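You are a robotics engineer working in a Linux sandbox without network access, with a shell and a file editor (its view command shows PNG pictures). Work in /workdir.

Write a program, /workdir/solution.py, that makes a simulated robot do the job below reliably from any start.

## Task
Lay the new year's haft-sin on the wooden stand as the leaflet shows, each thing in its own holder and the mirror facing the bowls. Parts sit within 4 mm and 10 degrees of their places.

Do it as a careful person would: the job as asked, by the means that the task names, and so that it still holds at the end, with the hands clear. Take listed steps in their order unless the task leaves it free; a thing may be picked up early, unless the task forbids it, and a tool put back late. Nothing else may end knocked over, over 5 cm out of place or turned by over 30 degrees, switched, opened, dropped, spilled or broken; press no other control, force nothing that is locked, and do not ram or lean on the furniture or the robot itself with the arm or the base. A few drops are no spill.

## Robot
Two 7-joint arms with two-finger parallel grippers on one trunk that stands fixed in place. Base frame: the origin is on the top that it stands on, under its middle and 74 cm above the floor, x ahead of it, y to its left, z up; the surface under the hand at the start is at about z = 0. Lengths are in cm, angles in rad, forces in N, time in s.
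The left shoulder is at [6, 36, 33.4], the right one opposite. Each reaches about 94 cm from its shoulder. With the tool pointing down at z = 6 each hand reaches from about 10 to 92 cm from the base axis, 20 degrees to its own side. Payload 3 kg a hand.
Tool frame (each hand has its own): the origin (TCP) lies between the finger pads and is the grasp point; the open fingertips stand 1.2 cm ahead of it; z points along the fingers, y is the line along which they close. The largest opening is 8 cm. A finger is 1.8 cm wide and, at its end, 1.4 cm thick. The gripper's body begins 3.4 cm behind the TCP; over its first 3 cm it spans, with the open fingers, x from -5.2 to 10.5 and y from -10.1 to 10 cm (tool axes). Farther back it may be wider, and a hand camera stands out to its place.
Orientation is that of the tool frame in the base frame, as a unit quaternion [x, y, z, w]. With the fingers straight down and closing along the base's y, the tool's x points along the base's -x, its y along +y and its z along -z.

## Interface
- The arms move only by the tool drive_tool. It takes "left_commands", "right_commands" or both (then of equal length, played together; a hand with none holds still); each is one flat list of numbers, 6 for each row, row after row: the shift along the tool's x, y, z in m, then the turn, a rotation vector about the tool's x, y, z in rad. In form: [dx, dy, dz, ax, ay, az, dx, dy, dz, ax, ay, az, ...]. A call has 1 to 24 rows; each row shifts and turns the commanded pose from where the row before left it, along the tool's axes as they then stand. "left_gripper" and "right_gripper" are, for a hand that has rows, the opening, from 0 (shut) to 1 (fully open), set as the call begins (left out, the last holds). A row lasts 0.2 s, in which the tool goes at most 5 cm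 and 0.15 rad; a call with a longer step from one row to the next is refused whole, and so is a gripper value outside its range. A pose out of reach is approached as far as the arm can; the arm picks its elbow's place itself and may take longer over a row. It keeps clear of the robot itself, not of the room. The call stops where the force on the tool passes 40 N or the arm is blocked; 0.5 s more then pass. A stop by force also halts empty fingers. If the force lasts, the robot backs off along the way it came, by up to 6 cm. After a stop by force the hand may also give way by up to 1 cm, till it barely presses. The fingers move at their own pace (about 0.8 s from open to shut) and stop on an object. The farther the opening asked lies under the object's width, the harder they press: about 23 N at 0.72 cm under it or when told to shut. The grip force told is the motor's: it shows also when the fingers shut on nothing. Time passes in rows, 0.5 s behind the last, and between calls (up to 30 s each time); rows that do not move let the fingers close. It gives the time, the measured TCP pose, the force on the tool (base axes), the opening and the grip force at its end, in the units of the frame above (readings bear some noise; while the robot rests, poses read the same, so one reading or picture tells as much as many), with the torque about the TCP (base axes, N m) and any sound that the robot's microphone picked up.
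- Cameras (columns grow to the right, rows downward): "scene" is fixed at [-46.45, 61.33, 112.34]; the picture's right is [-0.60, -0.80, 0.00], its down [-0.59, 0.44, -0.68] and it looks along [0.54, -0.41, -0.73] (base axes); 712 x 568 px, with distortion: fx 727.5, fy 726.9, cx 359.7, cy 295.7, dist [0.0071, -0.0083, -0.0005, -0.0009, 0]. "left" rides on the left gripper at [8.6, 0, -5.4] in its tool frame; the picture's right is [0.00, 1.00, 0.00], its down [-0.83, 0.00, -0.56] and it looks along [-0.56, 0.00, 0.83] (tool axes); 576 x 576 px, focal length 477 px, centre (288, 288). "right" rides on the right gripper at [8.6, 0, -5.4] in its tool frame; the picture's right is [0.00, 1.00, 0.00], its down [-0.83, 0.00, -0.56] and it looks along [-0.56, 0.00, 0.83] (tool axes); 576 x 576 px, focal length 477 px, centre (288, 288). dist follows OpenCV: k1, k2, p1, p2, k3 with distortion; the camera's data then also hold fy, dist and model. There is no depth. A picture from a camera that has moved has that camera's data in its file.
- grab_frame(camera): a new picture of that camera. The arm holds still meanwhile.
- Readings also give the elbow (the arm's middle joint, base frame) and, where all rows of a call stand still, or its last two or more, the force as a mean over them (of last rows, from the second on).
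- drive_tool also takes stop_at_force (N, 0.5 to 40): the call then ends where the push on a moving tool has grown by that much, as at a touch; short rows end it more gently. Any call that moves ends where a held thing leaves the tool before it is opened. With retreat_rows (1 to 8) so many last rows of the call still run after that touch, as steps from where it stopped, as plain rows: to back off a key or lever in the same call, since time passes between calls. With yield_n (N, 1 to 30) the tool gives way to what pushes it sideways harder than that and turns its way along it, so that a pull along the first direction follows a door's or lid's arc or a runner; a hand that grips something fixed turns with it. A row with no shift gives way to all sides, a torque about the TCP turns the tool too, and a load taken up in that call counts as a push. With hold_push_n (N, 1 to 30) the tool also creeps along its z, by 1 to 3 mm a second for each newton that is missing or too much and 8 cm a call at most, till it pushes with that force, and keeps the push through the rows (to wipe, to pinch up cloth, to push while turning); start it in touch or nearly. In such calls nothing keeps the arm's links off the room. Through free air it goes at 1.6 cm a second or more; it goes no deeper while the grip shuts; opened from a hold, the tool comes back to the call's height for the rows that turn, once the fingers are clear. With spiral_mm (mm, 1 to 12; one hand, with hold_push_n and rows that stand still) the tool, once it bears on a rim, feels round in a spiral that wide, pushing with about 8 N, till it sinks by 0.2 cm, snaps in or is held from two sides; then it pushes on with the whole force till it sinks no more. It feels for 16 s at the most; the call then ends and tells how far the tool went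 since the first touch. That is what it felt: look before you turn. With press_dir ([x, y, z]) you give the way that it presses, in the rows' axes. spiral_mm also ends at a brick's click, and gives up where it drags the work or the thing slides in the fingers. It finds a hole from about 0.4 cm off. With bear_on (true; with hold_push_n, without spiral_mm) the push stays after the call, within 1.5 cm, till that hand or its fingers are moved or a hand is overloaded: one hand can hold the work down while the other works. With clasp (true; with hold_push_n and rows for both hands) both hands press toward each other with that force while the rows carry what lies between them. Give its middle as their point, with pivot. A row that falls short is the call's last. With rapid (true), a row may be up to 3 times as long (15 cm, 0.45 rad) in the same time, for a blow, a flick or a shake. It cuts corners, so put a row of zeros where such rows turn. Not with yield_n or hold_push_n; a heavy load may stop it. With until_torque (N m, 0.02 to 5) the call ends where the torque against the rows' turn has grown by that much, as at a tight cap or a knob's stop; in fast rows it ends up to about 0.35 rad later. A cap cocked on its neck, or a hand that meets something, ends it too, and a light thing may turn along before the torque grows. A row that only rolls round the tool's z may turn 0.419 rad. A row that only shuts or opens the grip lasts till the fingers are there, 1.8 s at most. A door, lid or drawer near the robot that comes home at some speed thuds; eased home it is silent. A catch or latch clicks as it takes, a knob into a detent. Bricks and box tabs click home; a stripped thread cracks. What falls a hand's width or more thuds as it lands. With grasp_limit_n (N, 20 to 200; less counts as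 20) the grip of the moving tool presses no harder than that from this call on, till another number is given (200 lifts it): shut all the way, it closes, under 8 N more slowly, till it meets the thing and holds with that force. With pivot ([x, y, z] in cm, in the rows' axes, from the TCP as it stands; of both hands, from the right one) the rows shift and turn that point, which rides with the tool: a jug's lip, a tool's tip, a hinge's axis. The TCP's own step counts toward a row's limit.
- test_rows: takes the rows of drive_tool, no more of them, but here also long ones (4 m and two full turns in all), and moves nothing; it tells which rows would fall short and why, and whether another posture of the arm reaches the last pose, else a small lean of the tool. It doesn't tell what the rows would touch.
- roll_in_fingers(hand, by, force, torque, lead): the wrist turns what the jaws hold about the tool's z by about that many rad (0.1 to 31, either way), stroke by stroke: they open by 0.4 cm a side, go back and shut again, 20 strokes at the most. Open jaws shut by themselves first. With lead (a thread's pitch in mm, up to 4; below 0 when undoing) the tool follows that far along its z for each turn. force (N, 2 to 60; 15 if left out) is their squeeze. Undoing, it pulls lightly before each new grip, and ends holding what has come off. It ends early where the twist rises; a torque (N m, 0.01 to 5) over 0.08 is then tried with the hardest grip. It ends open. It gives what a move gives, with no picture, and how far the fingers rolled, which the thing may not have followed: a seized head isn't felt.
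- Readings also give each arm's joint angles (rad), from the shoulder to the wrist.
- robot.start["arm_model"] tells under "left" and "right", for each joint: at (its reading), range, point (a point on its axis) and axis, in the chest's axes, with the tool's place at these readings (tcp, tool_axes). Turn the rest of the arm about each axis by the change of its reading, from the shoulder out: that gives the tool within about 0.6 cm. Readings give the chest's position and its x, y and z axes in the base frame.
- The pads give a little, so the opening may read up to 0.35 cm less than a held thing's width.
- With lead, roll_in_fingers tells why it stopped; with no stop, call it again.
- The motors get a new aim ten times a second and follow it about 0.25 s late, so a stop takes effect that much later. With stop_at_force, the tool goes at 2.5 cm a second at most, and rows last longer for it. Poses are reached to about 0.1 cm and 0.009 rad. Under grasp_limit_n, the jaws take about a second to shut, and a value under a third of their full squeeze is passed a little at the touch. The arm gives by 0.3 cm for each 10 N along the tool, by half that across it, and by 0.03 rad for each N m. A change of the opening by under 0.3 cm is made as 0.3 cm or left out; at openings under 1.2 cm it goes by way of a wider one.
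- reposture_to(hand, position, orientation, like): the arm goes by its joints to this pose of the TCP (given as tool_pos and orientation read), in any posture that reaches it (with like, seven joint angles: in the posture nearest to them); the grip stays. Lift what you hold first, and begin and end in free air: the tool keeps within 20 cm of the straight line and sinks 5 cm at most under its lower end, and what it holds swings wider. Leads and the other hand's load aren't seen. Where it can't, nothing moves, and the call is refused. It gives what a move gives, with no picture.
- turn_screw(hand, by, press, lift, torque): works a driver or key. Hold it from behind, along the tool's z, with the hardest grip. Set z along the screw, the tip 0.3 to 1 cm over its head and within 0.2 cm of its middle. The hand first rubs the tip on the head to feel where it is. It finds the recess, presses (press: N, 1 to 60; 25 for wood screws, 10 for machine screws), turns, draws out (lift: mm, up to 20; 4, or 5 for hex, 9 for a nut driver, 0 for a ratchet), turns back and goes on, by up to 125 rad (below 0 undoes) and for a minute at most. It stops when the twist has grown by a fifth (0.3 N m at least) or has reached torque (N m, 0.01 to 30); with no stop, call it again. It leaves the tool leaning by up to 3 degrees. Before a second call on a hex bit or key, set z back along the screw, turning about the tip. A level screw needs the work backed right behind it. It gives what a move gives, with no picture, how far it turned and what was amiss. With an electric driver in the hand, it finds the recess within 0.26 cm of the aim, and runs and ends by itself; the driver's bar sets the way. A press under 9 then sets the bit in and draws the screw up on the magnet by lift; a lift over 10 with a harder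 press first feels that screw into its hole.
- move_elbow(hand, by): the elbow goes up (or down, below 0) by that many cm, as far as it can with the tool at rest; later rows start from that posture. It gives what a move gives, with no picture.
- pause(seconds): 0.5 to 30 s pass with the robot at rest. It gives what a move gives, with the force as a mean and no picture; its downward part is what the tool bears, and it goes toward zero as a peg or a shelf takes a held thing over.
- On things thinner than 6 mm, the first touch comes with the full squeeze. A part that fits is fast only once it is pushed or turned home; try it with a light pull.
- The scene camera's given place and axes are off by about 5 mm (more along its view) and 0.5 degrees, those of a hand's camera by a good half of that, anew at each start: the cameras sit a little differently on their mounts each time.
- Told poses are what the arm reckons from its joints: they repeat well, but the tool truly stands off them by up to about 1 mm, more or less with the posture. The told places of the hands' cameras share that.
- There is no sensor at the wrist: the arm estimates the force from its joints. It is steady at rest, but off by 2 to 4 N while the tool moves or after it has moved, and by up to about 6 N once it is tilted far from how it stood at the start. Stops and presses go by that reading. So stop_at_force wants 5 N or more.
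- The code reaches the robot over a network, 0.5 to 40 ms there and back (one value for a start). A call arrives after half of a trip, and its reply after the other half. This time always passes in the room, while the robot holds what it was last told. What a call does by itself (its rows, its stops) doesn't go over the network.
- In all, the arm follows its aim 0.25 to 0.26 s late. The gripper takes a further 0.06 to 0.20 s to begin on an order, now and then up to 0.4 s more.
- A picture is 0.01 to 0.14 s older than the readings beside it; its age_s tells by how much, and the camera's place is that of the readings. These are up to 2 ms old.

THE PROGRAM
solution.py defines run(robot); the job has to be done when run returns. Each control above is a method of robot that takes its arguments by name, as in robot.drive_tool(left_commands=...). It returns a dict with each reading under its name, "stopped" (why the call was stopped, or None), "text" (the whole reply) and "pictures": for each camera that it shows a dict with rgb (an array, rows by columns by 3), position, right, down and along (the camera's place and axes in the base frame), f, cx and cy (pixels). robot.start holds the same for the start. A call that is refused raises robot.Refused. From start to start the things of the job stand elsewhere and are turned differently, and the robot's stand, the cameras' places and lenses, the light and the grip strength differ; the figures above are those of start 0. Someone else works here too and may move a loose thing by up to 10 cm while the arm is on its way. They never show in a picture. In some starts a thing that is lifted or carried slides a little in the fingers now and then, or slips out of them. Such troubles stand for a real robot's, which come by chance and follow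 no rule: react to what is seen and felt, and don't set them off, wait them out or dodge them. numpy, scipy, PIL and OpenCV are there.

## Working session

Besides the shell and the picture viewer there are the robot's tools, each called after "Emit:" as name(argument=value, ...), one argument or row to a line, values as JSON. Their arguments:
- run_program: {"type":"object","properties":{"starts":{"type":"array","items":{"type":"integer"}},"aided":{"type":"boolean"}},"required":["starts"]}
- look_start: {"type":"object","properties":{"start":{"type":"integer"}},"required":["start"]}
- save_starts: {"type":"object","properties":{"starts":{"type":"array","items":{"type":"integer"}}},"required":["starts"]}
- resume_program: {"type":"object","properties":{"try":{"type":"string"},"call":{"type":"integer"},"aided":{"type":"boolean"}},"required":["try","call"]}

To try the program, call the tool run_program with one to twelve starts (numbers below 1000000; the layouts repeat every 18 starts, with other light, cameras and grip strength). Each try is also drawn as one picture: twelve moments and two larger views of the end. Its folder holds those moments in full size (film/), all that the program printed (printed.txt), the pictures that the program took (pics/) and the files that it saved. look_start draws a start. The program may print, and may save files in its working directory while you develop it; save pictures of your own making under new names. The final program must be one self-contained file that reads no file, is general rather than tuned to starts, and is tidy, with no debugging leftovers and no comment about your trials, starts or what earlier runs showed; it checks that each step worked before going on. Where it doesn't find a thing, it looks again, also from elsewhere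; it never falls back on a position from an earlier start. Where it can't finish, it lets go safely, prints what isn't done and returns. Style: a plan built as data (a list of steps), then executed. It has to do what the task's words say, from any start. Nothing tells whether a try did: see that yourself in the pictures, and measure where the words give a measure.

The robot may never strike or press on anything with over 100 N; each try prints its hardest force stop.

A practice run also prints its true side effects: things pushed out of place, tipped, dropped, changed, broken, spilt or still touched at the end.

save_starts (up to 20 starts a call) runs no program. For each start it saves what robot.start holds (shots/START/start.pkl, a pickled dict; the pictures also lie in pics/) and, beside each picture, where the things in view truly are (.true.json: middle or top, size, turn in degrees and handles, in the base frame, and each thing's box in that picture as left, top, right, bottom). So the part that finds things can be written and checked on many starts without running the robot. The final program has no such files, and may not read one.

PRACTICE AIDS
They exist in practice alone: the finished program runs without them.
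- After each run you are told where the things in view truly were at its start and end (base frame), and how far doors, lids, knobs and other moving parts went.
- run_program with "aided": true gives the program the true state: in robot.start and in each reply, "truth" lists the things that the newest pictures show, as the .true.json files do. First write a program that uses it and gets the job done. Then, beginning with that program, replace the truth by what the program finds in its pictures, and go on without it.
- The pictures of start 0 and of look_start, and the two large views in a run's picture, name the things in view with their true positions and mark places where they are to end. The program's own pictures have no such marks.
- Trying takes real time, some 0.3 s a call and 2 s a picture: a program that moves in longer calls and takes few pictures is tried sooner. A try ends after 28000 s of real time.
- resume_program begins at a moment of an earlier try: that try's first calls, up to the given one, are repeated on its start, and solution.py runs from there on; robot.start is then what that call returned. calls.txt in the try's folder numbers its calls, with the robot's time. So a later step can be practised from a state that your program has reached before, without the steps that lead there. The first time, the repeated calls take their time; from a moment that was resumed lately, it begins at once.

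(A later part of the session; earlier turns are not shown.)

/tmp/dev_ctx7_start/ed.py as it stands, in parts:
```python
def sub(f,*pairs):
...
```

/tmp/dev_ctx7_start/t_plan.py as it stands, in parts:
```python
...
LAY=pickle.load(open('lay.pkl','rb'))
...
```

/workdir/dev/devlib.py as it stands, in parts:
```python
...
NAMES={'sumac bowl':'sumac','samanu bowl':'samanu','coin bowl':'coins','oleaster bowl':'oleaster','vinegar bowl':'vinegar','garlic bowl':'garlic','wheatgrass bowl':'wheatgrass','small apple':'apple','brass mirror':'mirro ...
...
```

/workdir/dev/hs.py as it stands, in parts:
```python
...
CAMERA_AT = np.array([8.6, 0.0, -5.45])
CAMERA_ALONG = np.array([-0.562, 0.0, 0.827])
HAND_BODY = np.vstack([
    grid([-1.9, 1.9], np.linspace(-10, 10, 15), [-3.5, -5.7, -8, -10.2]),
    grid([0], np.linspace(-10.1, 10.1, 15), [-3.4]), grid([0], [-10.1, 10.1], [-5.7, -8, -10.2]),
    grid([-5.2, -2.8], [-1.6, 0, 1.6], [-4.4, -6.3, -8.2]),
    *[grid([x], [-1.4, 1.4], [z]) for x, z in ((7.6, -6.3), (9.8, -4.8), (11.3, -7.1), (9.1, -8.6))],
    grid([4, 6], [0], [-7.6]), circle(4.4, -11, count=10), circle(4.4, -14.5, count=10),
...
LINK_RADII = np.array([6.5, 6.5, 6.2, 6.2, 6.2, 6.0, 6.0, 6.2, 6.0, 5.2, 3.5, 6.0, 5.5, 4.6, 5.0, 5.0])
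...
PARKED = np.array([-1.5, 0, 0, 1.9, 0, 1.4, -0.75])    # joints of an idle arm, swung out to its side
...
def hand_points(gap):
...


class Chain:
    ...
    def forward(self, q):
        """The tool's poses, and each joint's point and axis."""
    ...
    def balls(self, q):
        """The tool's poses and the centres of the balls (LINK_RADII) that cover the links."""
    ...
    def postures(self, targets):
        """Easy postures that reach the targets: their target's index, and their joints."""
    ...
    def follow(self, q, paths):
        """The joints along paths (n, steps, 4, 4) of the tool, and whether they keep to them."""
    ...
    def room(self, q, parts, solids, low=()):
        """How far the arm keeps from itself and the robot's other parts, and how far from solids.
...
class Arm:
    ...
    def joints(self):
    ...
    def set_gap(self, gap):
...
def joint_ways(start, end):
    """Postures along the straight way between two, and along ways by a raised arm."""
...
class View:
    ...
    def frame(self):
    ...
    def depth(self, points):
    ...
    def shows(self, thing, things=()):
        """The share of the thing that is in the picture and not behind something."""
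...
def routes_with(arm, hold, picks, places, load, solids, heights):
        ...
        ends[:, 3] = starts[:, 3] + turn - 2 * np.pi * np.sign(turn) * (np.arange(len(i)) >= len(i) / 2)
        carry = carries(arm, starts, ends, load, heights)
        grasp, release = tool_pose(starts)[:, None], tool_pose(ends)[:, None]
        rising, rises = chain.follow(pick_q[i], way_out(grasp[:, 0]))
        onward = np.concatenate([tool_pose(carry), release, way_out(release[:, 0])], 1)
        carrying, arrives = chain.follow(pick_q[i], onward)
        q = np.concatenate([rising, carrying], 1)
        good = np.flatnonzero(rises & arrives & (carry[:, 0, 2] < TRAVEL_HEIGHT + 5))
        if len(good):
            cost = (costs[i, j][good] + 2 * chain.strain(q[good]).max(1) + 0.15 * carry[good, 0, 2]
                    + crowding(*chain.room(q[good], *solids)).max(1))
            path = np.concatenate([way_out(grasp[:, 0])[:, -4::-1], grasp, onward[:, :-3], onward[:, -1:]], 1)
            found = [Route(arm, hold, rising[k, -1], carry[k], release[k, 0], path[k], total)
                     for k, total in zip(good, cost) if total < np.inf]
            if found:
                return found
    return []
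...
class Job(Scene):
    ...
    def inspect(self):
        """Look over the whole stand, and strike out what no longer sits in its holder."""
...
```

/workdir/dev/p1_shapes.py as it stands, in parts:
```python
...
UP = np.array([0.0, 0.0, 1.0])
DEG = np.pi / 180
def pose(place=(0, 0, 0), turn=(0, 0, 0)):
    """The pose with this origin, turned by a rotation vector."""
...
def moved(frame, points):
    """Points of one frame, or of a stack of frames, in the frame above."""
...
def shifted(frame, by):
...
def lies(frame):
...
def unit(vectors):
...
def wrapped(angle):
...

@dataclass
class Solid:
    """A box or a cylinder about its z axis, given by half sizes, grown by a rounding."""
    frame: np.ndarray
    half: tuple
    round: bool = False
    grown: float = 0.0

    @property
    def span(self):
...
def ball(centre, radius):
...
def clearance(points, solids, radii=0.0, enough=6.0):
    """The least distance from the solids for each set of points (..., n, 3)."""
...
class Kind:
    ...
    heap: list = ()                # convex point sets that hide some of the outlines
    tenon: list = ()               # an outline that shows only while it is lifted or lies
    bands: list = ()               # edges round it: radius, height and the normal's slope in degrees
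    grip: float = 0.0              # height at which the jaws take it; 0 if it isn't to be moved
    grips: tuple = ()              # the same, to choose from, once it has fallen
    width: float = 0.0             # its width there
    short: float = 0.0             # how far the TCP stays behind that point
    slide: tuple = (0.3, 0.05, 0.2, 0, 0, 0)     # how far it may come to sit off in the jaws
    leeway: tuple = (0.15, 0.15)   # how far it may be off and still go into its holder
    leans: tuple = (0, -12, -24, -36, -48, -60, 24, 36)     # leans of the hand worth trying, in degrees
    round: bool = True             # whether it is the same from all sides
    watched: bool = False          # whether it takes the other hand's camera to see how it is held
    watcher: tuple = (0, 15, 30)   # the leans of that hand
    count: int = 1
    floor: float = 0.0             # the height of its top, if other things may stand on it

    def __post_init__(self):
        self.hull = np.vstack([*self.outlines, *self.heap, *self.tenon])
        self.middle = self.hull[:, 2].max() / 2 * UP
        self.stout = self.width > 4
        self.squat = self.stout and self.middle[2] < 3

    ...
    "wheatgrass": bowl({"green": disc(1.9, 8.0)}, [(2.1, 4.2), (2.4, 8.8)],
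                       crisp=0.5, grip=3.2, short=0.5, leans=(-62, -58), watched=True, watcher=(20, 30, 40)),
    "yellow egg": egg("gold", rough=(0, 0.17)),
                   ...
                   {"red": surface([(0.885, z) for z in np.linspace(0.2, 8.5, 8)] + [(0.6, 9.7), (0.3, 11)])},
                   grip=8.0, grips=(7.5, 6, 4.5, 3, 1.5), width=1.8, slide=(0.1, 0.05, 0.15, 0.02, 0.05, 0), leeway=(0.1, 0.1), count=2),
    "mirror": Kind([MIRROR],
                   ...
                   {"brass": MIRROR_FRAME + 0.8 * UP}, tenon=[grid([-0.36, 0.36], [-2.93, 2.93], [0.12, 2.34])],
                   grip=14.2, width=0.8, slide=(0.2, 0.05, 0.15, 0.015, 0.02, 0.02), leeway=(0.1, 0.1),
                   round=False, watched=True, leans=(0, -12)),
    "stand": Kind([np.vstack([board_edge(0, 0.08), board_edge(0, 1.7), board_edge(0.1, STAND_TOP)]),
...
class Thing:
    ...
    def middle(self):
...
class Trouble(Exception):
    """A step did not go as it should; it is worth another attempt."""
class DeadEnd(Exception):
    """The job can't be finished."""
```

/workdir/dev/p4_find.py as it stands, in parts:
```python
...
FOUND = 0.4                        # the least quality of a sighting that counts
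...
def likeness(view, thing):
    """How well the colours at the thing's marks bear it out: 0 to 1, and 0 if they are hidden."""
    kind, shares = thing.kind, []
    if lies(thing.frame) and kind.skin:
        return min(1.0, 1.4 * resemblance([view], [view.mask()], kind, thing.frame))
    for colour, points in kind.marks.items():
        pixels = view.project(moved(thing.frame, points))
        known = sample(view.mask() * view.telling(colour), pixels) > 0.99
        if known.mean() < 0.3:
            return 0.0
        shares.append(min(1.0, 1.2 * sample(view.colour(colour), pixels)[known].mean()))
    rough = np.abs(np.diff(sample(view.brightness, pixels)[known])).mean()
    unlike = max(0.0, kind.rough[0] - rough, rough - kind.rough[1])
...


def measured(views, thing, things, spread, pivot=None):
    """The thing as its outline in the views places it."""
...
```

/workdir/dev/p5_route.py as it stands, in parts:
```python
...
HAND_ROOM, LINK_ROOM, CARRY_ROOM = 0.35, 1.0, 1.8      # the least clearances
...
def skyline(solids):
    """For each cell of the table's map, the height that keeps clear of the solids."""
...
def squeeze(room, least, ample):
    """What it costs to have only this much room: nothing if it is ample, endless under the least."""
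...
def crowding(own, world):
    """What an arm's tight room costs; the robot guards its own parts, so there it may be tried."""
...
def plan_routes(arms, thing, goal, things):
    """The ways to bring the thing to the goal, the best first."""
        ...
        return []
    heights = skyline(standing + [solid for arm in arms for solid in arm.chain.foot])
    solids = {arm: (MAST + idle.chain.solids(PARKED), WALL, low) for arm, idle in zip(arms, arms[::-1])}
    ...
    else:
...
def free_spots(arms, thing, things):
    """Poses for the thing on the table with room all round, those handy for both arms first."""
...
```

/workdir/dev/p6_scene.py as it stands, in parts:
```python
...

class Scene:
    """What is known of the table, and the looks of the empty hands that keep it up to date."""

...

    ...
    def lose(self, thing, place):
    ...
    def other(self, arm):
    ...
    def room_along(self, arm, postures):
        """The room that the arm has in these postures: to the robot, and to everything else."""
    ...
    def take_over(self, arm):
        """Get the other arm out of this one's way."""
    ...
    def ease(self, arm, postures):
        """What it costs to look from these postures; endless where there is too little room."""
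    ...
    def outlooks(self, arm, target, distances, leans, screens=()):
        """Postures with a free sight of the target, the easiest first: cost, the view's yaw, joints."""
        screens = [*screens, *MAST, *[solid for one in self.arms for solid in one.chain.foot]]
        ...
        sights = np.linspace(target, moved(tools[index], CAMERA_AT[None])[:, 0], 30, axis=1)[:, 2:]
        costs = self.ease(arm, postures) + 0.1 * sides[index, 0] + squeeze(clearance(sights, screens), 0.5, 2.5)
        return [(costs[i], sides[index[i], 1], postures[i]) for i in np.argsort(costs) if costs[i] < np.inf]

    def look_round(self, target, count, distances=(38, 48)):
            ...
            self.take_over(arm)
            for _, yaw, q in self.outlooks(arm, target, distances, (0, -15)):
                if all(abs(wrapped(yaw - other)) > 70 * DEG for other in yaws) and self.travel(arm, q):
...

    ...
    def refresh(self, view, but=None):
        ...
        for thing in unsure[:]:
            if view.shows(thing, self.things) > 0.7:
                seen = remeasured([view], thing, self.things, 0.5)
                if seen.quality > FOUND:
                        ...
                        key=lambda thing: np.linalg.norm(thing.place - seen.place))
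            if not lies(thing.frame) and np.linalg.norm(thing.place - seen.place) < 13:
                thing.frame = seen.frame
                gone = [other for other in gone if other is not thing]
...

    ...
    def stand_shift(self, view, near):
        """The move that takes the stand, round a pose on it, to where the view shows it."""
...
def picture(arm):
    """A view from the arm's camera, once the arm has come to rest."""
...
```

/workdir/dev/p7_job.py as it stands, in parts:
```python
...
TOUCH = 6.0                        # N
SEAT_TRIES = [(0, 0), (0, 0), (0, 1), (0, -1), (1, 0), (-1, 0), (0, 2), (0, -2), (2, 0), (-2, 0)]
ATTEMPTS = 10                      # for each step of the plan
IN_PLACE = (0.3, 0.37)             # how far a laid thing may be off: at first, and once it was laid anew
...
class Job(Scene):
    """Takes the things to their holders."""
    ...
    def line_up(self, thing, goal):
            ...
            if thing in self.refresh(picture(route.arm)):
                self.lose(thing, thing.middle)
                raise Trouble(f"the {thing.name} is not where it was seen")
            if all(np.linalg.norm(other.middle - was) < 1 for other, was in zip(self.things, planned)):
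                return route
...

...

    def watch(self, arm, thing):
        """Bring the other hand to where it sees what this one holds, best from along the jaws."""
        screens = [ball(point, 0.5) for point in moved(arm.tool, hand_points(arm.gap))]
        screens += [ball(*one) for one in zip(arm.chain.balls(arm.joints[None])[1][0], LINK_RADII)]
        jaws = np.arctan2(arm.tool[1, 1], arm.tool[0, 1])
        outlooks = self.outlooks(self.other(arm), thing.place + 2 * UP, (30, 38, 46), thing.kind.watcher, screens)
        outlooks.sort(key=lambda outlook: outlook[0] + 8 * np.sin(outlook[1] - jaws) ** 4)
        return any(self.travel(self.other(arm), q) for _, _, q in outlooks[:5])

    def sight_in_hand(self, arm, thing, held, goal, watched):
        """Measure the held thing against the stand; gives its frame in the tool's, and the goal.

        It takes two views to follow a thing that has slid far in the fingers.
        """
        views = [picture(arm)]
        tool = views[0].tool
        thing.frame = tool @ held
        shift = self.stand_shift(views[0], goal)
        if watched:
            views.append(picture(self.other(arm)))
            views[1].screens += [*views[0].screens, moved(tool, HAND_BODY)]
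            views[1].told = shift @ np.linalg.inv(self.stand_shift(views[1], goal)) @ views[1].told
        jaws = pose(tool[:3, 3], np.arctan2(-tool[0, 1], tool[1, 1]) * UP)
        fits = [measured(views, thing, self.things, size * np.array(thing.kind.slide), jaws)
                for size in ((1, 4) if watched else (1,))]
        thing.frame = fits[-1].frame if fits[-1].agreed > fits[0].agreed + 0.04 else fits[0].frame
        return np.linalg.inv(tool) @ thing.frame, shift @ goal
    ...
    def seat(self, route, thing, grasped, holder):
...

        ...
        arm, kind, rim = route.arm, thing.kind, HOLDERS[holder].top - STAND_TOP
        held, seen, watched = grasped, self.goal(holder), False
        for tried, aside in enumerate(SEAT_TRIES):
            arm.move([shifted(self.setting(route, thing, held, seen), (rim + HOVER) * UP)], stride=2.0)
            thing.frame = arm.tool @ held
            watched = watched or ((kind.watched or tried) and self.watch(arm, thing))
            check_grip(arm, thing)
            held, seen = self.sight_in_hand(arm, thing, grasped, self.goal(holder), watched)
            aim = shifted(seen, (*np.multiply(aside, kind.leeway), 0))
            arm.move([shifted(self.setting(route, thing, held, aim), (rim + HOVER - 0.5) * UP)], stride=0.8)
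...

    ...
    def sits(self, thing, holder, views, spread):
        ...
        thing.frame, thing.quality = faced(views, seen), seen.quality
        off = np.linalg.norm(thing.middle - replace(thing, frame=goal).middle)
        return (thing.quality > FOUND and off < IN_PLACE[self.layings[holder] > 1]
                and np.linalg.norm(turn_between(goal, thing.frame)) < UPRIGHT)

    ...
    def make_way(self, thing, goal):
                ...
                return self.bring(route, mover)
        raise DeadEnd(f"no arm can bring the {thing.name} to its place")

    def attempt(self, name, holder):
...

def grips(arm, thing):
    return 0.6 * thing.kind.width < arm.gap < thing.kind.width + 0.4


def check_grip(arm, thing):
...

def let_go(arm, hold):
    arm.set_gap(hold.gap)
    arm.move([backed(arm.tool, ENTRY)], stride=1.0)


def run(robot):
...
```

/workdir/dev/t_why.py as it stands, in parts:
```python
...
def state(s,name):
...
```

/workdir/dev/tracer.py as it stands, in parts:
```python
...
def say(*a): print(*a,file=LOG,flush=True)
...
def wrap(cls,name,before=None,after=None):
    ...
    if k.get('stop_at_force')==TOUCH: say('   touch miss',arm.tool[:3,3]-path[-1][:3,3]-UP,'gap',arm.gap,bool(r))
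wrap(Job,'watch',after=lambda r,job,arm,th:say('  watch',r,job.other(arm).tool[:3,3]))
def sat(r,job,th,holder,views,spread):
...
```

View /workdir/dev/a.png

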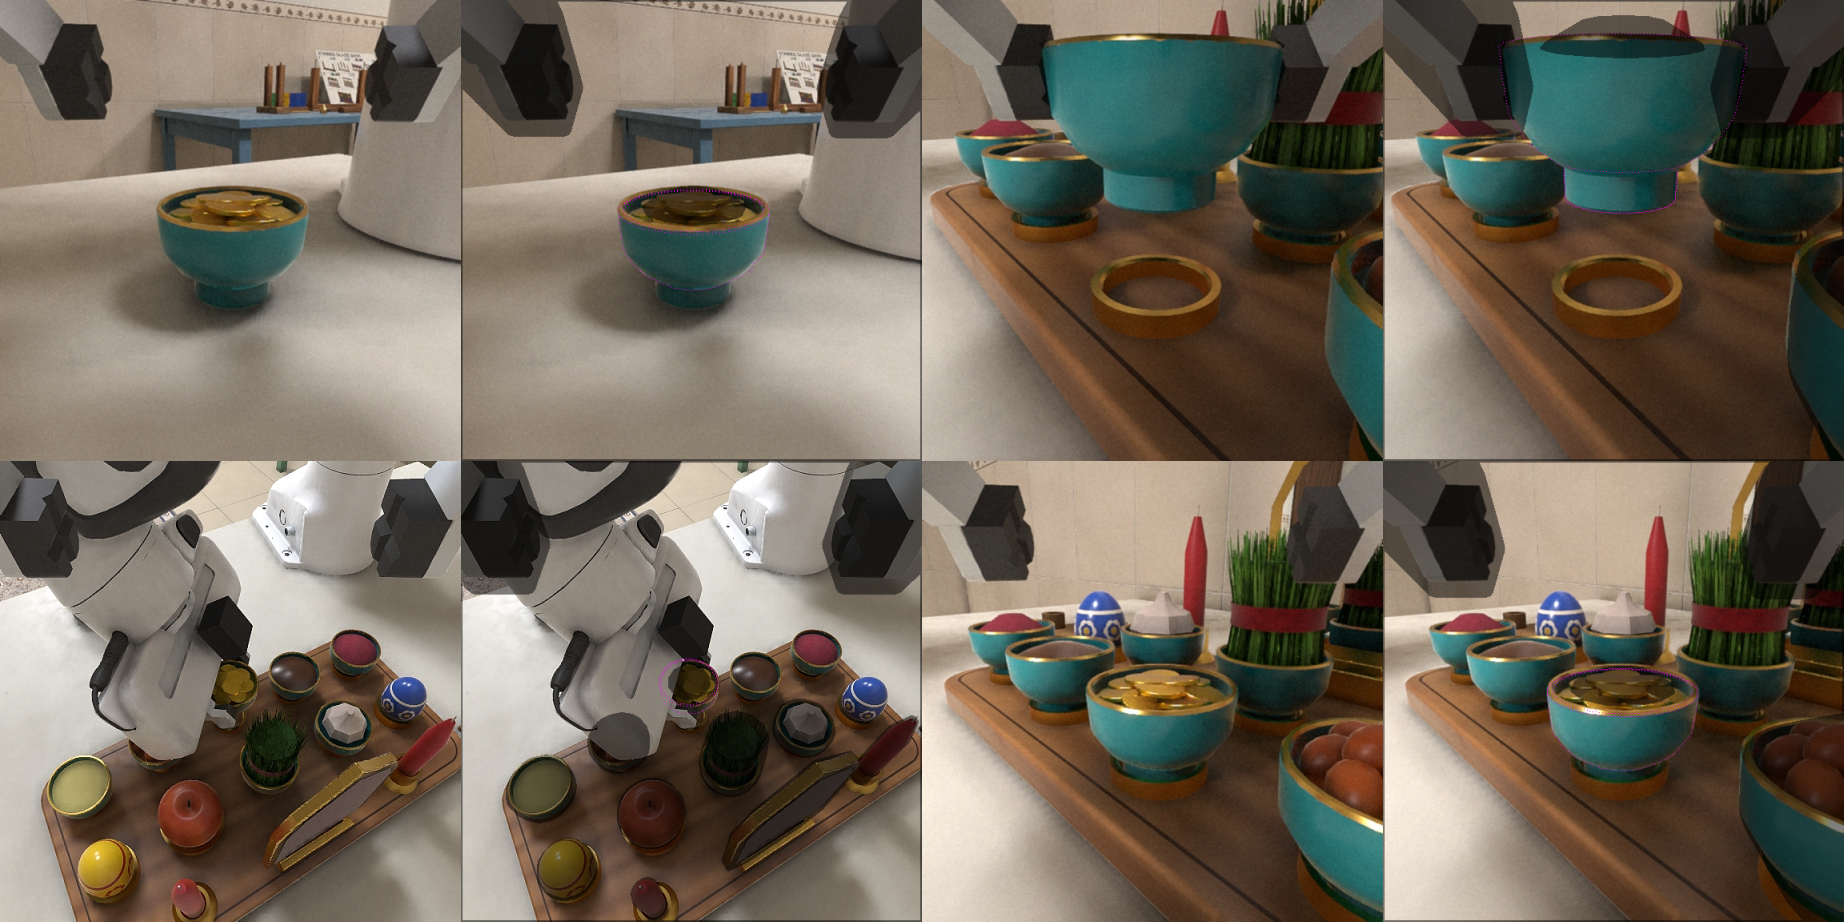

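```bash
cd /workdir/dev; export OMP_NUM_THREADS=1 OPENBLAS_NUM_THREADS=1; python - <<'EOF'
from ed import sub
sub('p4_find.py',
'''    """How well the colours at the thing's marks bear it out: 0 to 1, and 0 if they are hidden."""
    kind, shares = thing.kind, []
    if lies(thing.frame) and kind.skin:
''','''    """How well the thing's marks bear it out, or its skin if it is seen from the side: 0 to 1."""
    kind, shares = thing.kind, []
    if kind.skin and (lies(thing.frame) or view.frame[2, 3] < thing.middle[2] + 10):
''')
sub('p5_route.py',
"heights = skyline(standing + [solid for arm in arms for solid in arm.chain.foot])",
"heights = skyline(standing + [replace(solid, grown=-1.5) for arm in arms for solid in arm.chain.foot])")
sub('p6_scene.py',
'''            if view.shows(thing, self.things) > 0.7:
''','''            if view.shows(thing, self.things) > 0.7 and view.depth(thing.middle) < 65:
''',
'''            if not lies(thing.frame) and np.linalg.norm(thing.place - seen.place) < 13:
''','''            if (not lies(thing.frame) and np.linalg.norm(thing.place - seen.place) < 13
                    and (thing in gone or seen.quality > 0.8 and view.depth(seen.middle) < 65)):
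''',
'''        costs = self.ease(arm, postures) + 0.1 * sides[index, 0] + squeeze(clearance(sights, screens), 0.5, 2.5)
        return [(costs[i], sides[index[i], 1], postures[i]) for i in np.argsort(costs) if costs[i] < np.inf]
''','''        costs = self.ease(arm, postures) + 0.1 * sides[index, 0] + 2 * squeeze(clearance(sights, screens), 0.5, 3)
        return [(costs[i], *sides[index[i], 1:], postures[i]) for i in np.argsort(costs) if costs[i] < np.inf]
''',
"for _, yaw, q in self.outlooks(arm, target, distances, (0, -15)):","for _, yaw, _, q in self.outlooks(arm, target, distances, (0, -15)):")
sub('p1_shapes.py',
'''    watched: bool = False          # whether it takes the other hand's camera to see how it is held
    watcher: tuple = (0, 15, 30)   # the leans of that hand
''','''    watched: int = 0               # how many views of the other hand it takes to see how it is held
''',
'watched=True, watcher=(20, 30, 40))','watched=2)',
'watched=True, leans','watched=1, leans')
sub('p7_job.py',
'''    def watch(self, arm, thing):
        """Bring the other hand to where it sees what this one holds, best from along the jaws."""
        screens = [ball(point, 0.5) for point in moved(arm.tool, hand_points(arm.gap))]
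        screens += [ball(*one) for one in zip(arm.chain.balls(arm.joints[None])[1][0], LINK_RADII)]
        jaws = np.arctan2(arm.tool[1, 1], arm.tool[0, 1])
        outlooks = self.outlooks(self.other(arm), thing.place + 2 * UP, (30, 38, 46), thing.kind.watcher, screens)
        outlooks.sort(key=lambda outlook: outlook[0] + 8 * np.sin(outlook[1] - jaws) ** 4)
        return any(self.travel(self.other(arm), q) for _, _, q in outlooks[:5])

    def sight_in_hand(self, arm, thing, held, goal, watched):
        """Measure the held thing against the stand; gives its frame in the tool's, and the goal.

        It takes two views to follow a thing that has slid far in the fingers.
        """
        views = [picture(arm)]
        tool = views[0].tool
        thing.frame = tool @ held
        shift = self.stand_shift(views[0], goal)
        if watched:
            views.append(picture(self.other(arm)))
            views[1].screens += [*views[0].screens, moved(tool, HAND_BODY)]
            views[1].told = shift @ np.linalg.inv(self.stand_shift(views[1], goal)) @ views[1].told
        jaws = pose(tool[:3, 3], np.arctan2(-tool[0, 1], tool[1, 1]) * UP)
        fits = [measured(views, thing, self.things, size * np.array(thing.kind.slide), jaws)
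                for size in ((1, 4) if watched else (1,))]
''','''    def watch(self, arm, thing, count):
        """Up to this many views of what the hand holds, by the other hand: best from low and along the jaws."""
        watcher, jaws = self.other(arm), np.arctan2(arm.tool[1, 1], arm.tool[0, 1])
        screens = [ball(point, 0.5) for point in moved(arm.tool, hand_points(arm.gap))]
        screens += [ball(*one) for one in zip(arm.chain.balls(arm.joints[None])[1][0], LINK_RADII)]
        outlooks = self.outlooks(watcher, thing.place + UP, (30, 38, 46), (0, 10, 20, 30), screens)
        outlooks.sort(key=lambda one: one[0] + 8 * np.sin(one[1] - jaws) ** 4 - 8 * min(one[2], 20 * DEG))
        views, yaws = [], []
        for _, yaw, _, q in outlooks:
            if len(views) < count and np.all(np.abs(np.sin(np.subtract(yaws, yaw))) > 0.6) and self.travel(watcher, q):
                views.append(picture(watcher))
                yaws.append(yaw)
        return views

    def sight_in_hand(self, arm, thing, held, goal, watched):
        """Measure the held thing against the stand; gives its frame in the tool's, and the goal.

        It takes views from two sides to follow a thing that has slid far in the fingers.
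        """
        thing.frame = arm.tool @ held
        views = self.watch(arm, thing, watched) if watched else []
        check_grip(arm, thing)
        own = picture(arm)
        tool, shift = own.tool, self.stand_shift(own, goal)
        for view in views:
            view.screens += [*own.screens, moved(tool, HAND_BODY)]
            view.told = shift @ np.linalg.inv(self.stand_shift(view, goal)) @ view.told
        thing.frame, jaws = tool @ held, pose(tool[:3, 3], np.arctan2(-tool[0, 1], tool[1, 1]) * UP)
        fits = [measured([own, *views], thing, self.things, size * np.array(thing.kind.slide), jaws)
                for size in ((1, 4) if views else (1,))]
''',
'''        held, seen, watched = grasped, self.goal(holder), False
''','''        held, seen = grasped, self.goal(holder)
''',
'''            thing.frame = arm.tool @ held
            watched = watched or ((kind.watched or tried) and self.watch(arm, thing))
            check_grip(arm, thing)
            held, seen = self.sight_in_hand(arm, thing, grasped, self.goal(holder), watched)
''','''            held, seen = self.sight_in_hand(arm, thing, grasped, self.goal(holder), max(kind.watched, min(tried, 2)))
''',
'''        off = np.linalg.norm(thing.middle - replace(thing, frame=goal).middle)
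        return (thing.quality > FOUND and off < IN_PLACE[self.layings[holder] > 1]
''','''        off = thing.middle - replace(thing, frame=goal).middle
        return (thing.quality > FOUND and max(np.hypot(*off[:2]), abs(off[2])) < IN_PLACE[self.layings[holder] > 1]
''',
'''        raise DeadEnd(f"no arm can bring the {thing.name} to its place")
''','''        self.lose(thing, thing.middle)
        raise Trouble(f"no arm can bring the {thing.name} to its place")
''',
'''def let_go(arm, hold):
    arm.set_gap(hold.gap)
''','''def let_go(arm, hold):
    """Open the fingers a little, so that the thing settles between them, then wide, and draw them back."""
    arm.set_gap(arm.gap + 0.47)
    arm.set_gap(hold.gap)
''')
sub('tracer.py',"wrap(Job,'watch',after=lambda r,job,arm,th:say('  watch',r,job.other(arm).tool[:3,3]))",
"wrap(Job,'watch',after=lambda r,job,arm,th,n:say('  watch',len(r)==n,[(round(np.arctan2(*(th.place-v.frame[:3,3])[1::-1])/DEG),round(np.arcsin(unit(v.frame[:3,3]-th.place)[2])/DEG)) for v in r]))")
EOF
./build.sh; cat > t_watch.py <<'EOF'
from t_why import *
from multiprocessing import Pool
def go(a):
    s,name=a
    arms,things,th,goal=state(str(s),name)
    rs=plan_routes(arms,th,goal,things)
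    if not rs: return f'{s} no route'
    r=rs[0]; job=Job.__new__(Job); job.arms=arms; job.things=things; arm=r.arm
    hover=shifted(r.release,3.3*UP); q=arm.chain.follow(r.joints[None],np.concatenate([r.path[:-2],hover[None]])[None])[0][0,-1]
    rd=arm.readings; rd[arm.side+'_joint angles']=q; rd[arm.side+'_tool_pos']=hover[:3,3]; rd[arm.side+'_orientation']=Rotation.from_matrix(hover[:3,:3]).as_quat(); rd[arm.side+'_finger_gap']=th.kind.width
    w=job.other(arm); rd[w.side+'_joint angles']=PARKED; th.frame=shifted(goal,3.3*UP)
    def travel(a,q):
        def cost(way):
            own,world=job.room_along(a,way); slack=max(0.,LINK_ROOM+.5-min(world[0],world[-1])); return crowding(np.maximum(own,-1),world+slack).max()
        ok=min(cost(x) for x in joint_ways(a.joints,q))<np.inf
        if ok: rd[a.side+'_joint angles']=q
        else: fails.append(1)
        return ok
    fails=[]; job.travel=travel
    hs.picture=lambda a:moved(a.chain.forward(a.joints[None])[0][0],CAMERA_AT[None])[0]
    t0=time.process_time(); V=job.watch(arm,th,2)
    return f'{s} {arm.side} yaw {wrapped(r.carry[-1,3])/DEG:.0f} '+' '.join(f'(az {np.arctan2(*(th.place-p)[1::-1])/DEG:.0f} el {np.arcsin(unit(p-th.place)[2])/DEG:.0f} d {np.linalg.norm(p-th.place):.0f})' for p in V)+f' fails {len(fails)} {time.process_time()-t0:.0f}s'
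if __name__=='__main__':
    with Pool(2) as p:
        for l in p.map(go,[(s,sys.argv[1]) for s in range(18) if any(NAMES[t['name']]==sys.argv[1] for t in LAY[s])],1): print(l)
EOF
python t_watch.py wheatgrass; python - <<'EOF'
from t_why import *
arms,things,th,goal=state('024_start9','yellow egg')
for spot in free_spots(arms,th,things)[:4]:
    t0=time.process_time(); rs=plan_routes(arms,th,spot,things); print(spot[:2,3],len(rs),rs and (rs[0].arm.side,rs[0].cost,rs[0].carry[0]),time.process_time()-t0)
EOF
```

```text
0 left yaw -140  fails 0 1s
1 right yaw 132 (az 135 el 37 d 31) fails 0 1s
2 left yaw -140  fails 0 1s
3 left yaw -140  fails 0 0s
4 left yaw -140  fails 0 1s
5 left yaw -144 (az -135 el 47 d 47) fails 0 1s
6 left yaw -140  fails 0 1s
7 left yaw -140 (az -135 el 27 d 30) fails 0 1s
8 left yaw 140 (az 105 el 27 d 38) (az 150 el 57 d 31) fails 0 1s
9 left yaw -140 (az -135 el 37 d 31) fails 0 1s
10 right yaw 124  fails 0 1s
11 right yaw 132  fails 0 0s
12 left yaw -140 (az -135 el 27 d 30) fails 0 1s
13 left yaw -140  fails 0 0s
15 right yaw 132 (az 135 el 37 d 31) fails 0 1s
16 left yaw -140  fails 0 1s
17 right yaw 124  fails 0 0s
[54.  6.] 0 [] 3.258759631
[63.  9.] 0 [] 3.1218832720000003
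[ 21. -21.] 0 [] 2.849958536000001
[ 27. -33.] 0 [] 2.4936984090000003
```

```bash
cd /workdir/dev; export OMP_NUM_THREADS=1 OPENBLAS_NUM_THREADS=1; cat > t_watch2.py <<'EOF'
from t_why import *
from multiprocessing import Pool
def go(a):
    s,name=a
    arms,things,th,goal=state(str(s),name)
    rs=plan_routes(arms,th,goal,things)
    r=rs[0]; job=Job.__new__(Job); job.arms=arms; job.things=things; arm=r.arm; out=f'{s} {arm.side} yaw {wrapped(r.carry[-1,3])/DEG:.0f}'
    for H in (3.3,8,13):
        hover=shifted(r.release,H*UP); q=arm.chain.follow(r.joints[None],np.concatenate([r.path[:-2],hover[None]])[None])[0][0,-1]
        rd=arm.readings; rd[arm.side+'_joint angles']=q; rd[arm.side+'_tool_pos']=hover[:3,3]; rd[arm.side+'_orientation']=Rotation.from_matrix(hover[:3,:3]).as_quat(); rd[arm.side+'_finger_gap']=th.kind.width
        w=job.other(arm); rd[w.side+'_joint angles']=PARKED; th.frame=shifted(goal,H*UP)
        screens=[ball(p,.5) for p in moved(arm.tool,HAND_BODY)]+[ball(*one) for one in zip(arm.chain.balls(arm.joints[None])[1][0],LINK_RADII)]
        O=job.outlooks(w,th.place+1.5*UP,(24,30,38,46),(-15,0,10,20,30,40,50),screens)
        d={}
        for c,y,l,q in O: d.setdefault(round(wrapped(y-r.carry[-1,3])/DEG),set()).add(round(56-l/DEG))
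        out+=f'\n   H{H} '+' '.join(f'{k}:{min(v)}..{max(v)}' for k,v in sorted(d.items()))
    return out
if __name__=='__main__':
    with Pool(2) as p:
        for l in p.map(go,[(s,sys.argv[1]) for s in (0,1,2,4,5,7,8,10,11,17)],1): print(l)
EOF
python t_watch2.py wheatgrass
```

```text
0 left yaw -140
   H3.3 -145:16..16 -130:6..6 -115:6..6 -100:36..56 -85:36..56 -70:56..56 140:6..6
   H8 -145:6..6 -130:6..71 -115:6..71 -100:16..71 -85:26..71 -70:46..71 -55:56..56 -40:56..56 -25:56..56 -10:46..56 5:26..56 140:6..6
   H13 -145:6..6 -130:6..71 -115:6..71 -100:6..71 -85:6..71 -70:36..71 -55:36..71 -40:26..71 -25:26..71 -10:26..71 5:26..71 20:26..71 35:71..71 50:71..71 80:71..71 95:71..71 140:6..6
1 right yaw 132
   H3.3 -162:6..6 -132:6..6 -117:6..6 3:26..56 18:56..56 78:56..56 93:6..56 108:56..56 123:6..6 138:6..6 153:16..36
   H8 -132:6..6 -42:71..71 3:26..56 18:46..56 33:56..56 48:56..56 63:56..56 78:46..71 93:6..71 108:56..71 123:6..71 138:6..71 153:6..36
   H13 -162:71..71 -132:6..6 -117:6..6 -87:71..71 -42:71..71 -27:71..71 -12:26..71 3:26..71 18:26..71 33:26..71 48:26..71 63:26..71 78:6..71 93:6..71 108:6..71 123:6..71 138:6..71 153:6..36
2 left yaw -140
   H3.3 -145:16..16 -130:6..6 -115:6..6 -100:36..56 -85:26..56 -70:56..56 140:6..6
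   H8 -145:6..6 -130:6..71 -115:6..71 -100:16..71 -85:6..71 -70:46..71 -55:56..56 -40:56..56 -25:56..56 -10:46..56 5:26..56 140:6..6
   H13 -145:6..6 -130:6..71 -115:6..71 -100:6..71 -85:6..71 -70:6..71 -55:26..71 -40:26..71 -25:26..71 -10:26..71 5:26..71 20:26..71 35:71..71 50:71..71 80:71..71 95:71..71 140:6..6
4 left yaw -140
   H3.3 -145:16..16 -130:6..6 -115:6..6 -100:36..56 -85:16..56 -70:56..56 140:6..6
   H8 -145:6..6 -130:6..71 -115:6..71 -100:16..71 -85:6..71 -70:46..71 -55:56..56 -40:56..56 -25:56..56 -10:46..56 5:26..46 140:6..6
   H13 -145:6..6 -130:6..71 -115:6..71 -100:6..71 -85:6..71 -70:6..71 -55:26..71 -40:26..71 -25:26..71 -10:26..71 5:26..71 20:26..71 35:71..71 50:71..71 80:71..71 95:71..71 140:6..6
5 left yaw -144
   H3.3 -141:6..6 -126:6..71 -111:6..71 -96:36..71 -81:16..71 -66:56..71 -51:71..71 -36:71..71 -21:71..71 -6:56..56 9:16..46 99:16..16 159:6..6
   H8 -141:6..6 -126:6..71 -111:6..71 -96:16..71 -81:6..71 -66:46..71 -51:56..71 -36:56..71 -21:56..71 -6:46..71 9:6..56 99:16..16
   H13 -156:36..36 -141:6..71 -126:6..71 -111:6..71 -96:6..71 -81:6..71 -66:6..71 -51:26..71 -36:26..71 -21:26..71 -6:6..71 9:6..71 24:6..56 54:71..71 99:16..16
7 left yaw -140
   H3.3 -145:6..6 -130:6..6 -115:6..6 -100:36..56 -85:26..56 -70:56..56 -10:56..56 5:26..26 125:6..6
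   H8 -145:6..6 -130:6..71 -115:6..71 -100:16..71 -85:6..71 -70:46..71 -55:56..71 -40:56..71 -25:56..56 -10:46..56 5:16..56 20:16..16
   H13 -145:6..6 -130:6..71 -115:6..71 -100:6..71 -85:6..71 -70:6..71 -55:26..71 -40:26..71 -25:26..71 -10:16..71 5:16..71 20:16..71 35:56..71 50:71..71 80:71..71 155:71..71
8 left yaw 140
   H3.3 -155:36..71 -140:6..71 -125:71..71 -110:56..71 -95:56..71 -80:6..71 -65:6..71 -50:6..71 -35:6..71 -20:36..71 -5:16..71 10:56..71 25:71..71 40:71..71 55:71..71 70:56..71 85:6..71 100:56..71 115:71..71 130:71..71 160:6..71
   H8 -155:36..71 -140:6..71 -125:71..71 -110:56..71 -95:46..71 -80:6..71 -65:6..71 -50:6..71 -35:6..71 -20:16..71 -5:6..71 10:46..71 25:56..71 40:56..71 55:56..71 70:46..71 85:6..71 100:16..71 115:71..71 130:71..71 160:6..71
   H13 -155:36..71 -140:6..71 -125:71..71 -110:56..71 -95:46..71 -80:6..71 -65:6..71 -50:6..71 -35:6..71 -20:6..71 -5:6..71 10:6..71 25:26..71 40:26..71 55:26..71 70:6..71 85:6..71 100:6..71 115:71..71 130:71..71 160:71..71
10 right yaw 124
   H3.3 -154:6..6 -124:6..6 -109:6..6 11:26..26 26:56..56 86:56..56 101:6..56 116:56..56 131:6..6 146:6..6
   H8 -124:6..6 11:26..56 26:46..56 41:56..56 56:56..56 71:56..56 86:46..56 101:6..56 116:16..56 131:6..6 146:6..6 161:6..6
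   H13 -124:6..6 -64:71..71 11:26..71 26:26..71 41:26..71 56:26..71 71:26..71 86:6..71 101:6..71 116:6..71 131:6..71 146:6..71 161:6..6
11 right yaw 132
   H3.3 78:56..56 93:6..56 108:56..56 123:6..6 138:6..6 153:6..36
   H8 18:46..56 33:56..56 48:56..56 63:56..56 78:46..56 93:6..56 108:56..56 123:6..6 138:6..6 153:6..36
   H13 -162:71..71 -42:71..71 -27:71..71 -12:71..71 3:46..71 18:46..71 33:46..71 48:36..71 63:26..71 78:6..71 93:6..71 108:6..71 123:6..71 138:6..71 153:6..36
17 right yaw 124
   H3.3 -154:6..6 -124:6..6 -109:6..6 11:26..26 26:56..56 86:56..56 101:6..56 116:56..56 131:6..6 146:6..6
   H8 -124:6..6 11:26..56 26:46..56 41:56..56 56:56..56 71:56..56 86:46..56 101:6..56 116:16..56 131:6..6 146:6..6 161:6..6
   H13 -124:6..6 -64:71..71 11:26..71 26:26..71 41:26..71 56:26..71 71:26..71 86:6..71 101:6..71 116:6..71 131:6..71 146:6..71 161:6..6
```

```bash
cd /workdir/dev; export OMP_NUM_THREADS=1 OPENBLAS_NUM_THREADS=1; python - <<'EOF'
from ed import sub
sub('p1_shapes.py',
'''    watched: int = 0               # how many views of the other hand it takes to see how it is held
''','''    watched: bool = False          # whether it takes the other hand's camera to see how it is held
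''',
'watched=2)','watched=True)','watched=1, leans','watched=True, leans',
"leeway: tuple = (0.15, 0.15)   # how","leeway: float = 0.15           # how",
"0.05, 0), leeway=(0.1, 0.1), count=2","0.05, 0), leeway=0.1, count=2","0.02), leeway=(0.1, 0.1),","0.02), leeway=0.1,")
sub('p7_job.py',
'SEAT_TRIES = [(0, 0), (0, 0), (0, 1), (0, -1), (1, 0), (-1, 0), (0, 2), (0, -2), (2, 0), (-2, 0)]',
'SEAT_TRIES = [(0, 0), (0, 0), (1, 0), (-1, 0), (0, 1), (0, -1), (2, 0), (-2, 0)]     # across and along the jaws',
'''        screens = [ball(point, 0.5) for point in moved(arm.tool, hand_points(arm.gap))]
''','''        screens = [ball(point, 0.5) for point in moved(arm.tool, HAND_BODY)]
''',
'''        outlooks = self.outlooks(watcher, thing.place + UP, (30, 38, 46), (0, 10, 20, 30), screens)
        outlooks.sort(key=lambda one: one[0] + 8 * np.sin(one[1] - jaws) ** 4 - 8 * min(one[2], 20 * DEG))
        views, yaws = [], []
        for _, yaw, _, q in outlooks:
            if len(views) < count and np.all(np.abs(np.sin(np.subtract(yaws, yaw))) > 0.6) and self.travel(watcher, q):
                views.append(picture(watcher))
                yaws.append(yaw)
        return views
''','''        outlooks = self.outlooks(watcher, thing.place + 1.5 * UP, (24, 30, 38, 46), (0, 10, 20, 30), screens)
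        outlooks.sort(key=lambda one: one.cost + 12 * (one.along @ arm.tool[:3, 1]) ** 2 * -1)
        return self.views_from(watcher, outlooks, count, apart=28 * DEG)
''',
'''watcher, jaws = self.other(arm), np.arctan2(arm.tool[1, 1], arm.tool[0, 1])
''','''watcher = self.other(arm)
''',
'''            view.screens += [*own.screens, moved(tool, HAND_BODY)]
''','''            view.screens += [part for part in (*own.screens, moved(tool, HAND_BODY))
                             if view.depth(part).min() < view.depth(tool[:3, 3])]
''',
'''        thing.frame, jaws = tool @ held, pose(tool[:3, 3], np.arctan2(-tool[0, 1], tool[1, 1]) * UP)
        fits = [measured([own, *views], thing, self.things, size * np.array(thing.kind.slide), jaws)
                for size in ((1, 4) if views else (1,))]
''','''        thing.frame = tool @ held
        spreads = [thing.kind.slide, np.multiply(thing.kind.slide, (4, 1.5, 4, 2, 4, 2))]
        fits = [measured([own, *views], thing, self.things, spread, level(tool)) for spread in spreads[:1 + bool(views)]]
''',
'max(kind.watched, min(tried, 2))','min(kind.watched + tried, 2)',
"aim = shifted(seen, (*np.multiply(aside, kind.leeway), 0))","aim = shifted(seen, kind.leeway * level(arm.tool)[:3, :2] @ aside)",
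'''def grips(arm''','''def level(tool):
    """A level frame at the TCP, with y along the jaws."""
    return pose(tool[:3, 3], np.arctan2(-tool[0, 1], tool[1, 1]) * UP)


def grips(arm''')
sub('p7_job.py',"one.cost + 12 * (one.along @ arm.tool[:3, 1]) ** 2 * -1","one.cost - 14 * (one.along @ arm.tool[:3, 1]) ** 2")
sub('p6_scene.py',
'''class Scene:''','''@dataclass
class Outlook:
    """A posture to look from."""
    cost: float
    along: np.ndarray              # the way that the camera looks
    joints: np.ndarray


class Scene:''',
'''the easiest first: cost, the view's yaw, joints."""''','''the easiest first."""''',
'''        return [(costs[i], *sides[index[i], 1:], postures[i]) for i in np.argsort(costs) if costs[i] < np.inf]
''','''        return [Outlook(costs[i], tools[index[i], :3, :3] @ CAMERA_ALONG, postures[i])
                for i in np.argsort(costs) if costs[i] < np.inf]

    def views_from(self, arm, outlooks, count, apart, views=()):
        """These views and more, up to the count, from the first outlooks that are this angle apart."""
        views = list(views)
        for outlook in outlooks:
            if (len(views) < count and all(outlook.along @ view.frame[:3, 2] < np.cos(apart) for view in views)
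                    and self.travel(arm, outlook.joints)):
                views.append(picture(arm))
        return views
''',
'''        views, yaws = [], []
        for arm in sorted(self.arms, key=lambda arm: abs(np.linalg.norm(target - arm.chain.shoulder) - 50)):
            self.take_over(arm)
            for _, yaw, _, q in self.outlooks(arm, target, distances, (0, -15)):
                if all(abs(wrapped(yaw - other)) > 70 * DEG for other in yaws) and self.travel(arm, q):
                    views.append(picture(arm))
                    yaws.append(yaw)
                if len(views) == count:
                    return views
        return views
''','''        views = []
        for arm in sorted(self.arms, key=lambda arm: abs(np.linalg.norm(target - arm.chain.shoulder) - 50)):
            if len(views) < count:
                self.take_over(arm)
                views = self.views_from(arm, self.outlooks(arm, target, distances, (0, -15)), count, 30 * DEG, views)
        return views
''')
sub('t_watch.py',"hs.picture=lambda a:moved(a.chain.forward(a.joints[None])[0][0],CAMERA_AT[None])[0]",
"""def pic(a):
        v=R(); T=a.chain.forward(a.joints[None])[0][0]; v.frame=pose(moved(T,CAMERA_AT[None])[0]); v.frame[:3,2]=T[:3,:3]@CAMERA_ALONG; return v
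    hs.picture=pic""","V=job.watch(arm,th,2)","V=[v.frame[:3,3] for v in job.watch(arm,th,2)]","(az {np.arctan2(*(th.place-p)[1::-1])/DEG:.0f}","(az {wrapped(np.arctan2(*(th.place-p)[1::-1])-r.carry[-1,3])/DEG:.0f}")
EOF
./build.sh; python t_watch.py wheatgrass; python t_watch.py mirror
```

```text
0 left yaw -140 (az -85 el 37 d 47) fails 0 1s
1 right yaw 132 (az 93 el 28 d 39) (az 93 el 57 d 47) fails 0 1s
2 left yaw -140 (az -85 el 28 d 31) (az -85 el 57 d 47) fails 0 1s
3 left yaw -140 (az -85 el 28 d 31) (az -85 el 57 d 47) fails 0 1s
4 left yaw -140 (az -85 el 28 d 31) (az -85 el 57 d 47) fails 0 1s
5 left yaw -144 (az -81 el 28 d 31) (az -81 el 57 d 39) fails 0 1s
6 left yaw -140 (az -85 el 28 d 31) (az -85 el 57 d 47) fails 0 1s
7 left yaw -140 (az -85 el 28 d 31) (az -85 el 57 d 47) fails 0 1s
8 left yaw 140 (az -65 el 27 d 47) (az 85 el 28 d 39) fails 0 1s
9 left yaw -140 (az -85 el 28 d 31) (az -85 el 57 d 39) fails 0 1s
10 right yaw 124 (az 101 el 38 d 39) (az 26 el 57 d 47) fails 0 1s
11 right yaw 132 (az 93 el 28 d 39) (az 93 el 57 d 47) fails 0 1s
12 left yaw -140 (az -85 el 28 d 31) (az -85 el 57 d 39) fails 0 1s
13 left yaw -140 (az -85 el 28 d 31) (az -85 el 57 d 47) fails 0 1s
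15 right yaw 132 (az 93 el 28 d 39) (az 93 el 57 d 39) fails 0 1s
16 left yaw -140 (az -85 el 28 d 31) (az -85 el 57 d 39) fails 0 1s
17 right yaw 124 (az 101 el 38 d 39) (az 26 el 57 d 47) fails 0 1s
0 left yaw -90 (az 120 el 28 d 39) (az -120 el 57 d 47) fails 0 1s
1 right yaw 90 (az -120 el 28 d 39) (az 135 el 38 d 39) fails 0 1s
2 left yaw -90 (az 120 el 28 d 39) (az -120 el 57 d 47) fails 0 1s
3 left yaw -90 (az 120 el 28 d 39) (az -120 el 57 d 47) fails 0 1s
4 left yaw -90 (az 120 el 28 d 39) (az -150 el 28 d 31) fails 0 1s
5 right yaw 90 (az -90 el 28 d 31) (az 135 el 38 d 39) fails 0 1s
6 left yaw -90 (az 120 el 28 d 39) (az -120 el 57 d 47) fails 0 1s
7 left yaw -90 (az 90 el 28 d 31) (az 135 el 28 d 39) fails 0 1s
8 right yaw 90 (az -120 el 28 d 39) (az 135 el 38 d 39) fails 0 1s
9 left yaw -90 (az 120 el 28 d 39) (az -150 el 28 d 31) fails 0 1s
10 left yaw -90 (az 90 el 37 d 47) (az -150 el 28 d 31) fails 0 1s
11 left yaw -90 (az 75 el 37 d 47) (az -150 el 28 d 31) fails 0 1s
12 left yaw -90 (az 90 el 28 d 31) (az 135 el 28 d 39) fails 0 1s
13 left yaw -90 (az 120 el 28 d 39) (az -120 el 57 d 47) fails 0 1s
14 left yaw -90 (az 90 el 28 d 31) (az 135 el 28 d 39) fails 0 1s
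15 right yaw 90 (az -120 el 28 d 39) (az 135 el 38 d 39) fails 0 1s
16 right yaw 90 (az -90 el 28 d 31) (az 135 el 38 d 39) fails 0 1s
17 left yaw -90 (az 90 el 37 d 47) (az -150 el 28 d 31) fails 0 1s
```

```bash
cd /workdir/dev; export OMP_NUM_THREADS=1 OPENBLAS_NUM_THREADS=1; cat > t_dbg.py <<'EOF'
from t_why import *
import inspect
src=inspect.getsource(hs.routes_with).replace("        if len(good):","""        o,w=chain.room(q,*solids); ok=rises&arrives
        print('   ',arm.side,'lean %.0f'%(hold.leans[0]/DEG),'picks',sorted(set(np.round(starts[:,3]/DEG).astype(int).tolist())),'rises',rises.sum(),'arrives',arrives.sum(),'z',np.round(np.sort(carry[:,0,2])[[0,-1]]),'good',len(good),'own rise',np.round(o[rises][:,:5].min(1).max(initial=-9),1),'own carry',np.round(o[ok][:,5:].min(1).max(initial=-9),1),'w',np.round(w[ok].min(1).max(initial=-9),1)) if batch==0 else 0
        if len(good):""")
exec(src,hs.__dict__)
if __name__=='__main__':
    arms,things,th,goal=state(sys.argv[1],sys.argv[2])
    spot=free_spots(arms,th,things)[int(sys.argv[3])] if len(sys.argv)>3 else goal
    rs=plan_routes(arms,th,spot,things); print(spot[:2,3],len(rs))
EOF
python t_dbg.py 024_start9 "yellow egg" 2
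```

```text
    left lean -12 picks [60] rises 38 arrives 14 z [ 9. 31.] good 14 own rise -5.6 own carry -2.8 w 6.0
    right lean -12 picks [60] rises 0 arrives 0 z [ 9. 31.] good 0 own rise -9.0 own carry -9.0 w -9.0
    left lean -24 picks [60] rises 46 arrives 19 z [ 9. 31.] good 19 own rise -3.7 own carry -1.9 w 6.0
    right lean -24 picks [60] rises 0 arrives 0 z [ 9. 31.] good 0 own rise -9.0 own carry -9.0 w -9.0
    left lean -36 picks [60, 80, 100] rises 32 arrives 12 z [ 9. 32.] good 9 own rise -5.5 own carry -0.3 w 6.0
    right lean -48 picks [60] rises 20 arrives 0 z [ 9. 33.] good 0 own rise -1.1 own carry -9.0 w -9.0
    left lean 24 picks [-120, -100] rises 26 arrives 31 z [ 9. 33.] good 15 own rise -3.8 own carry -0.6 w 6.0
    right lean 24 picks [-120] rises 0 arrives 0 z [ 9. 33.] good 0 own rise -9.0 own carry -9.0 w -9.0
    left lean 36 picks [-120, -100, -64] rises 6 arrives 6 z [ 9. 36.] good 3 own rise -1.4 own carry 0.9 w 6.0
    right lean 36 picks [-64] rises 28 arrives 0 z [ 9. 35.] good 0 own rise 0.3 own carry -9.0 w -9.0
[ 21. -21.] 0
```

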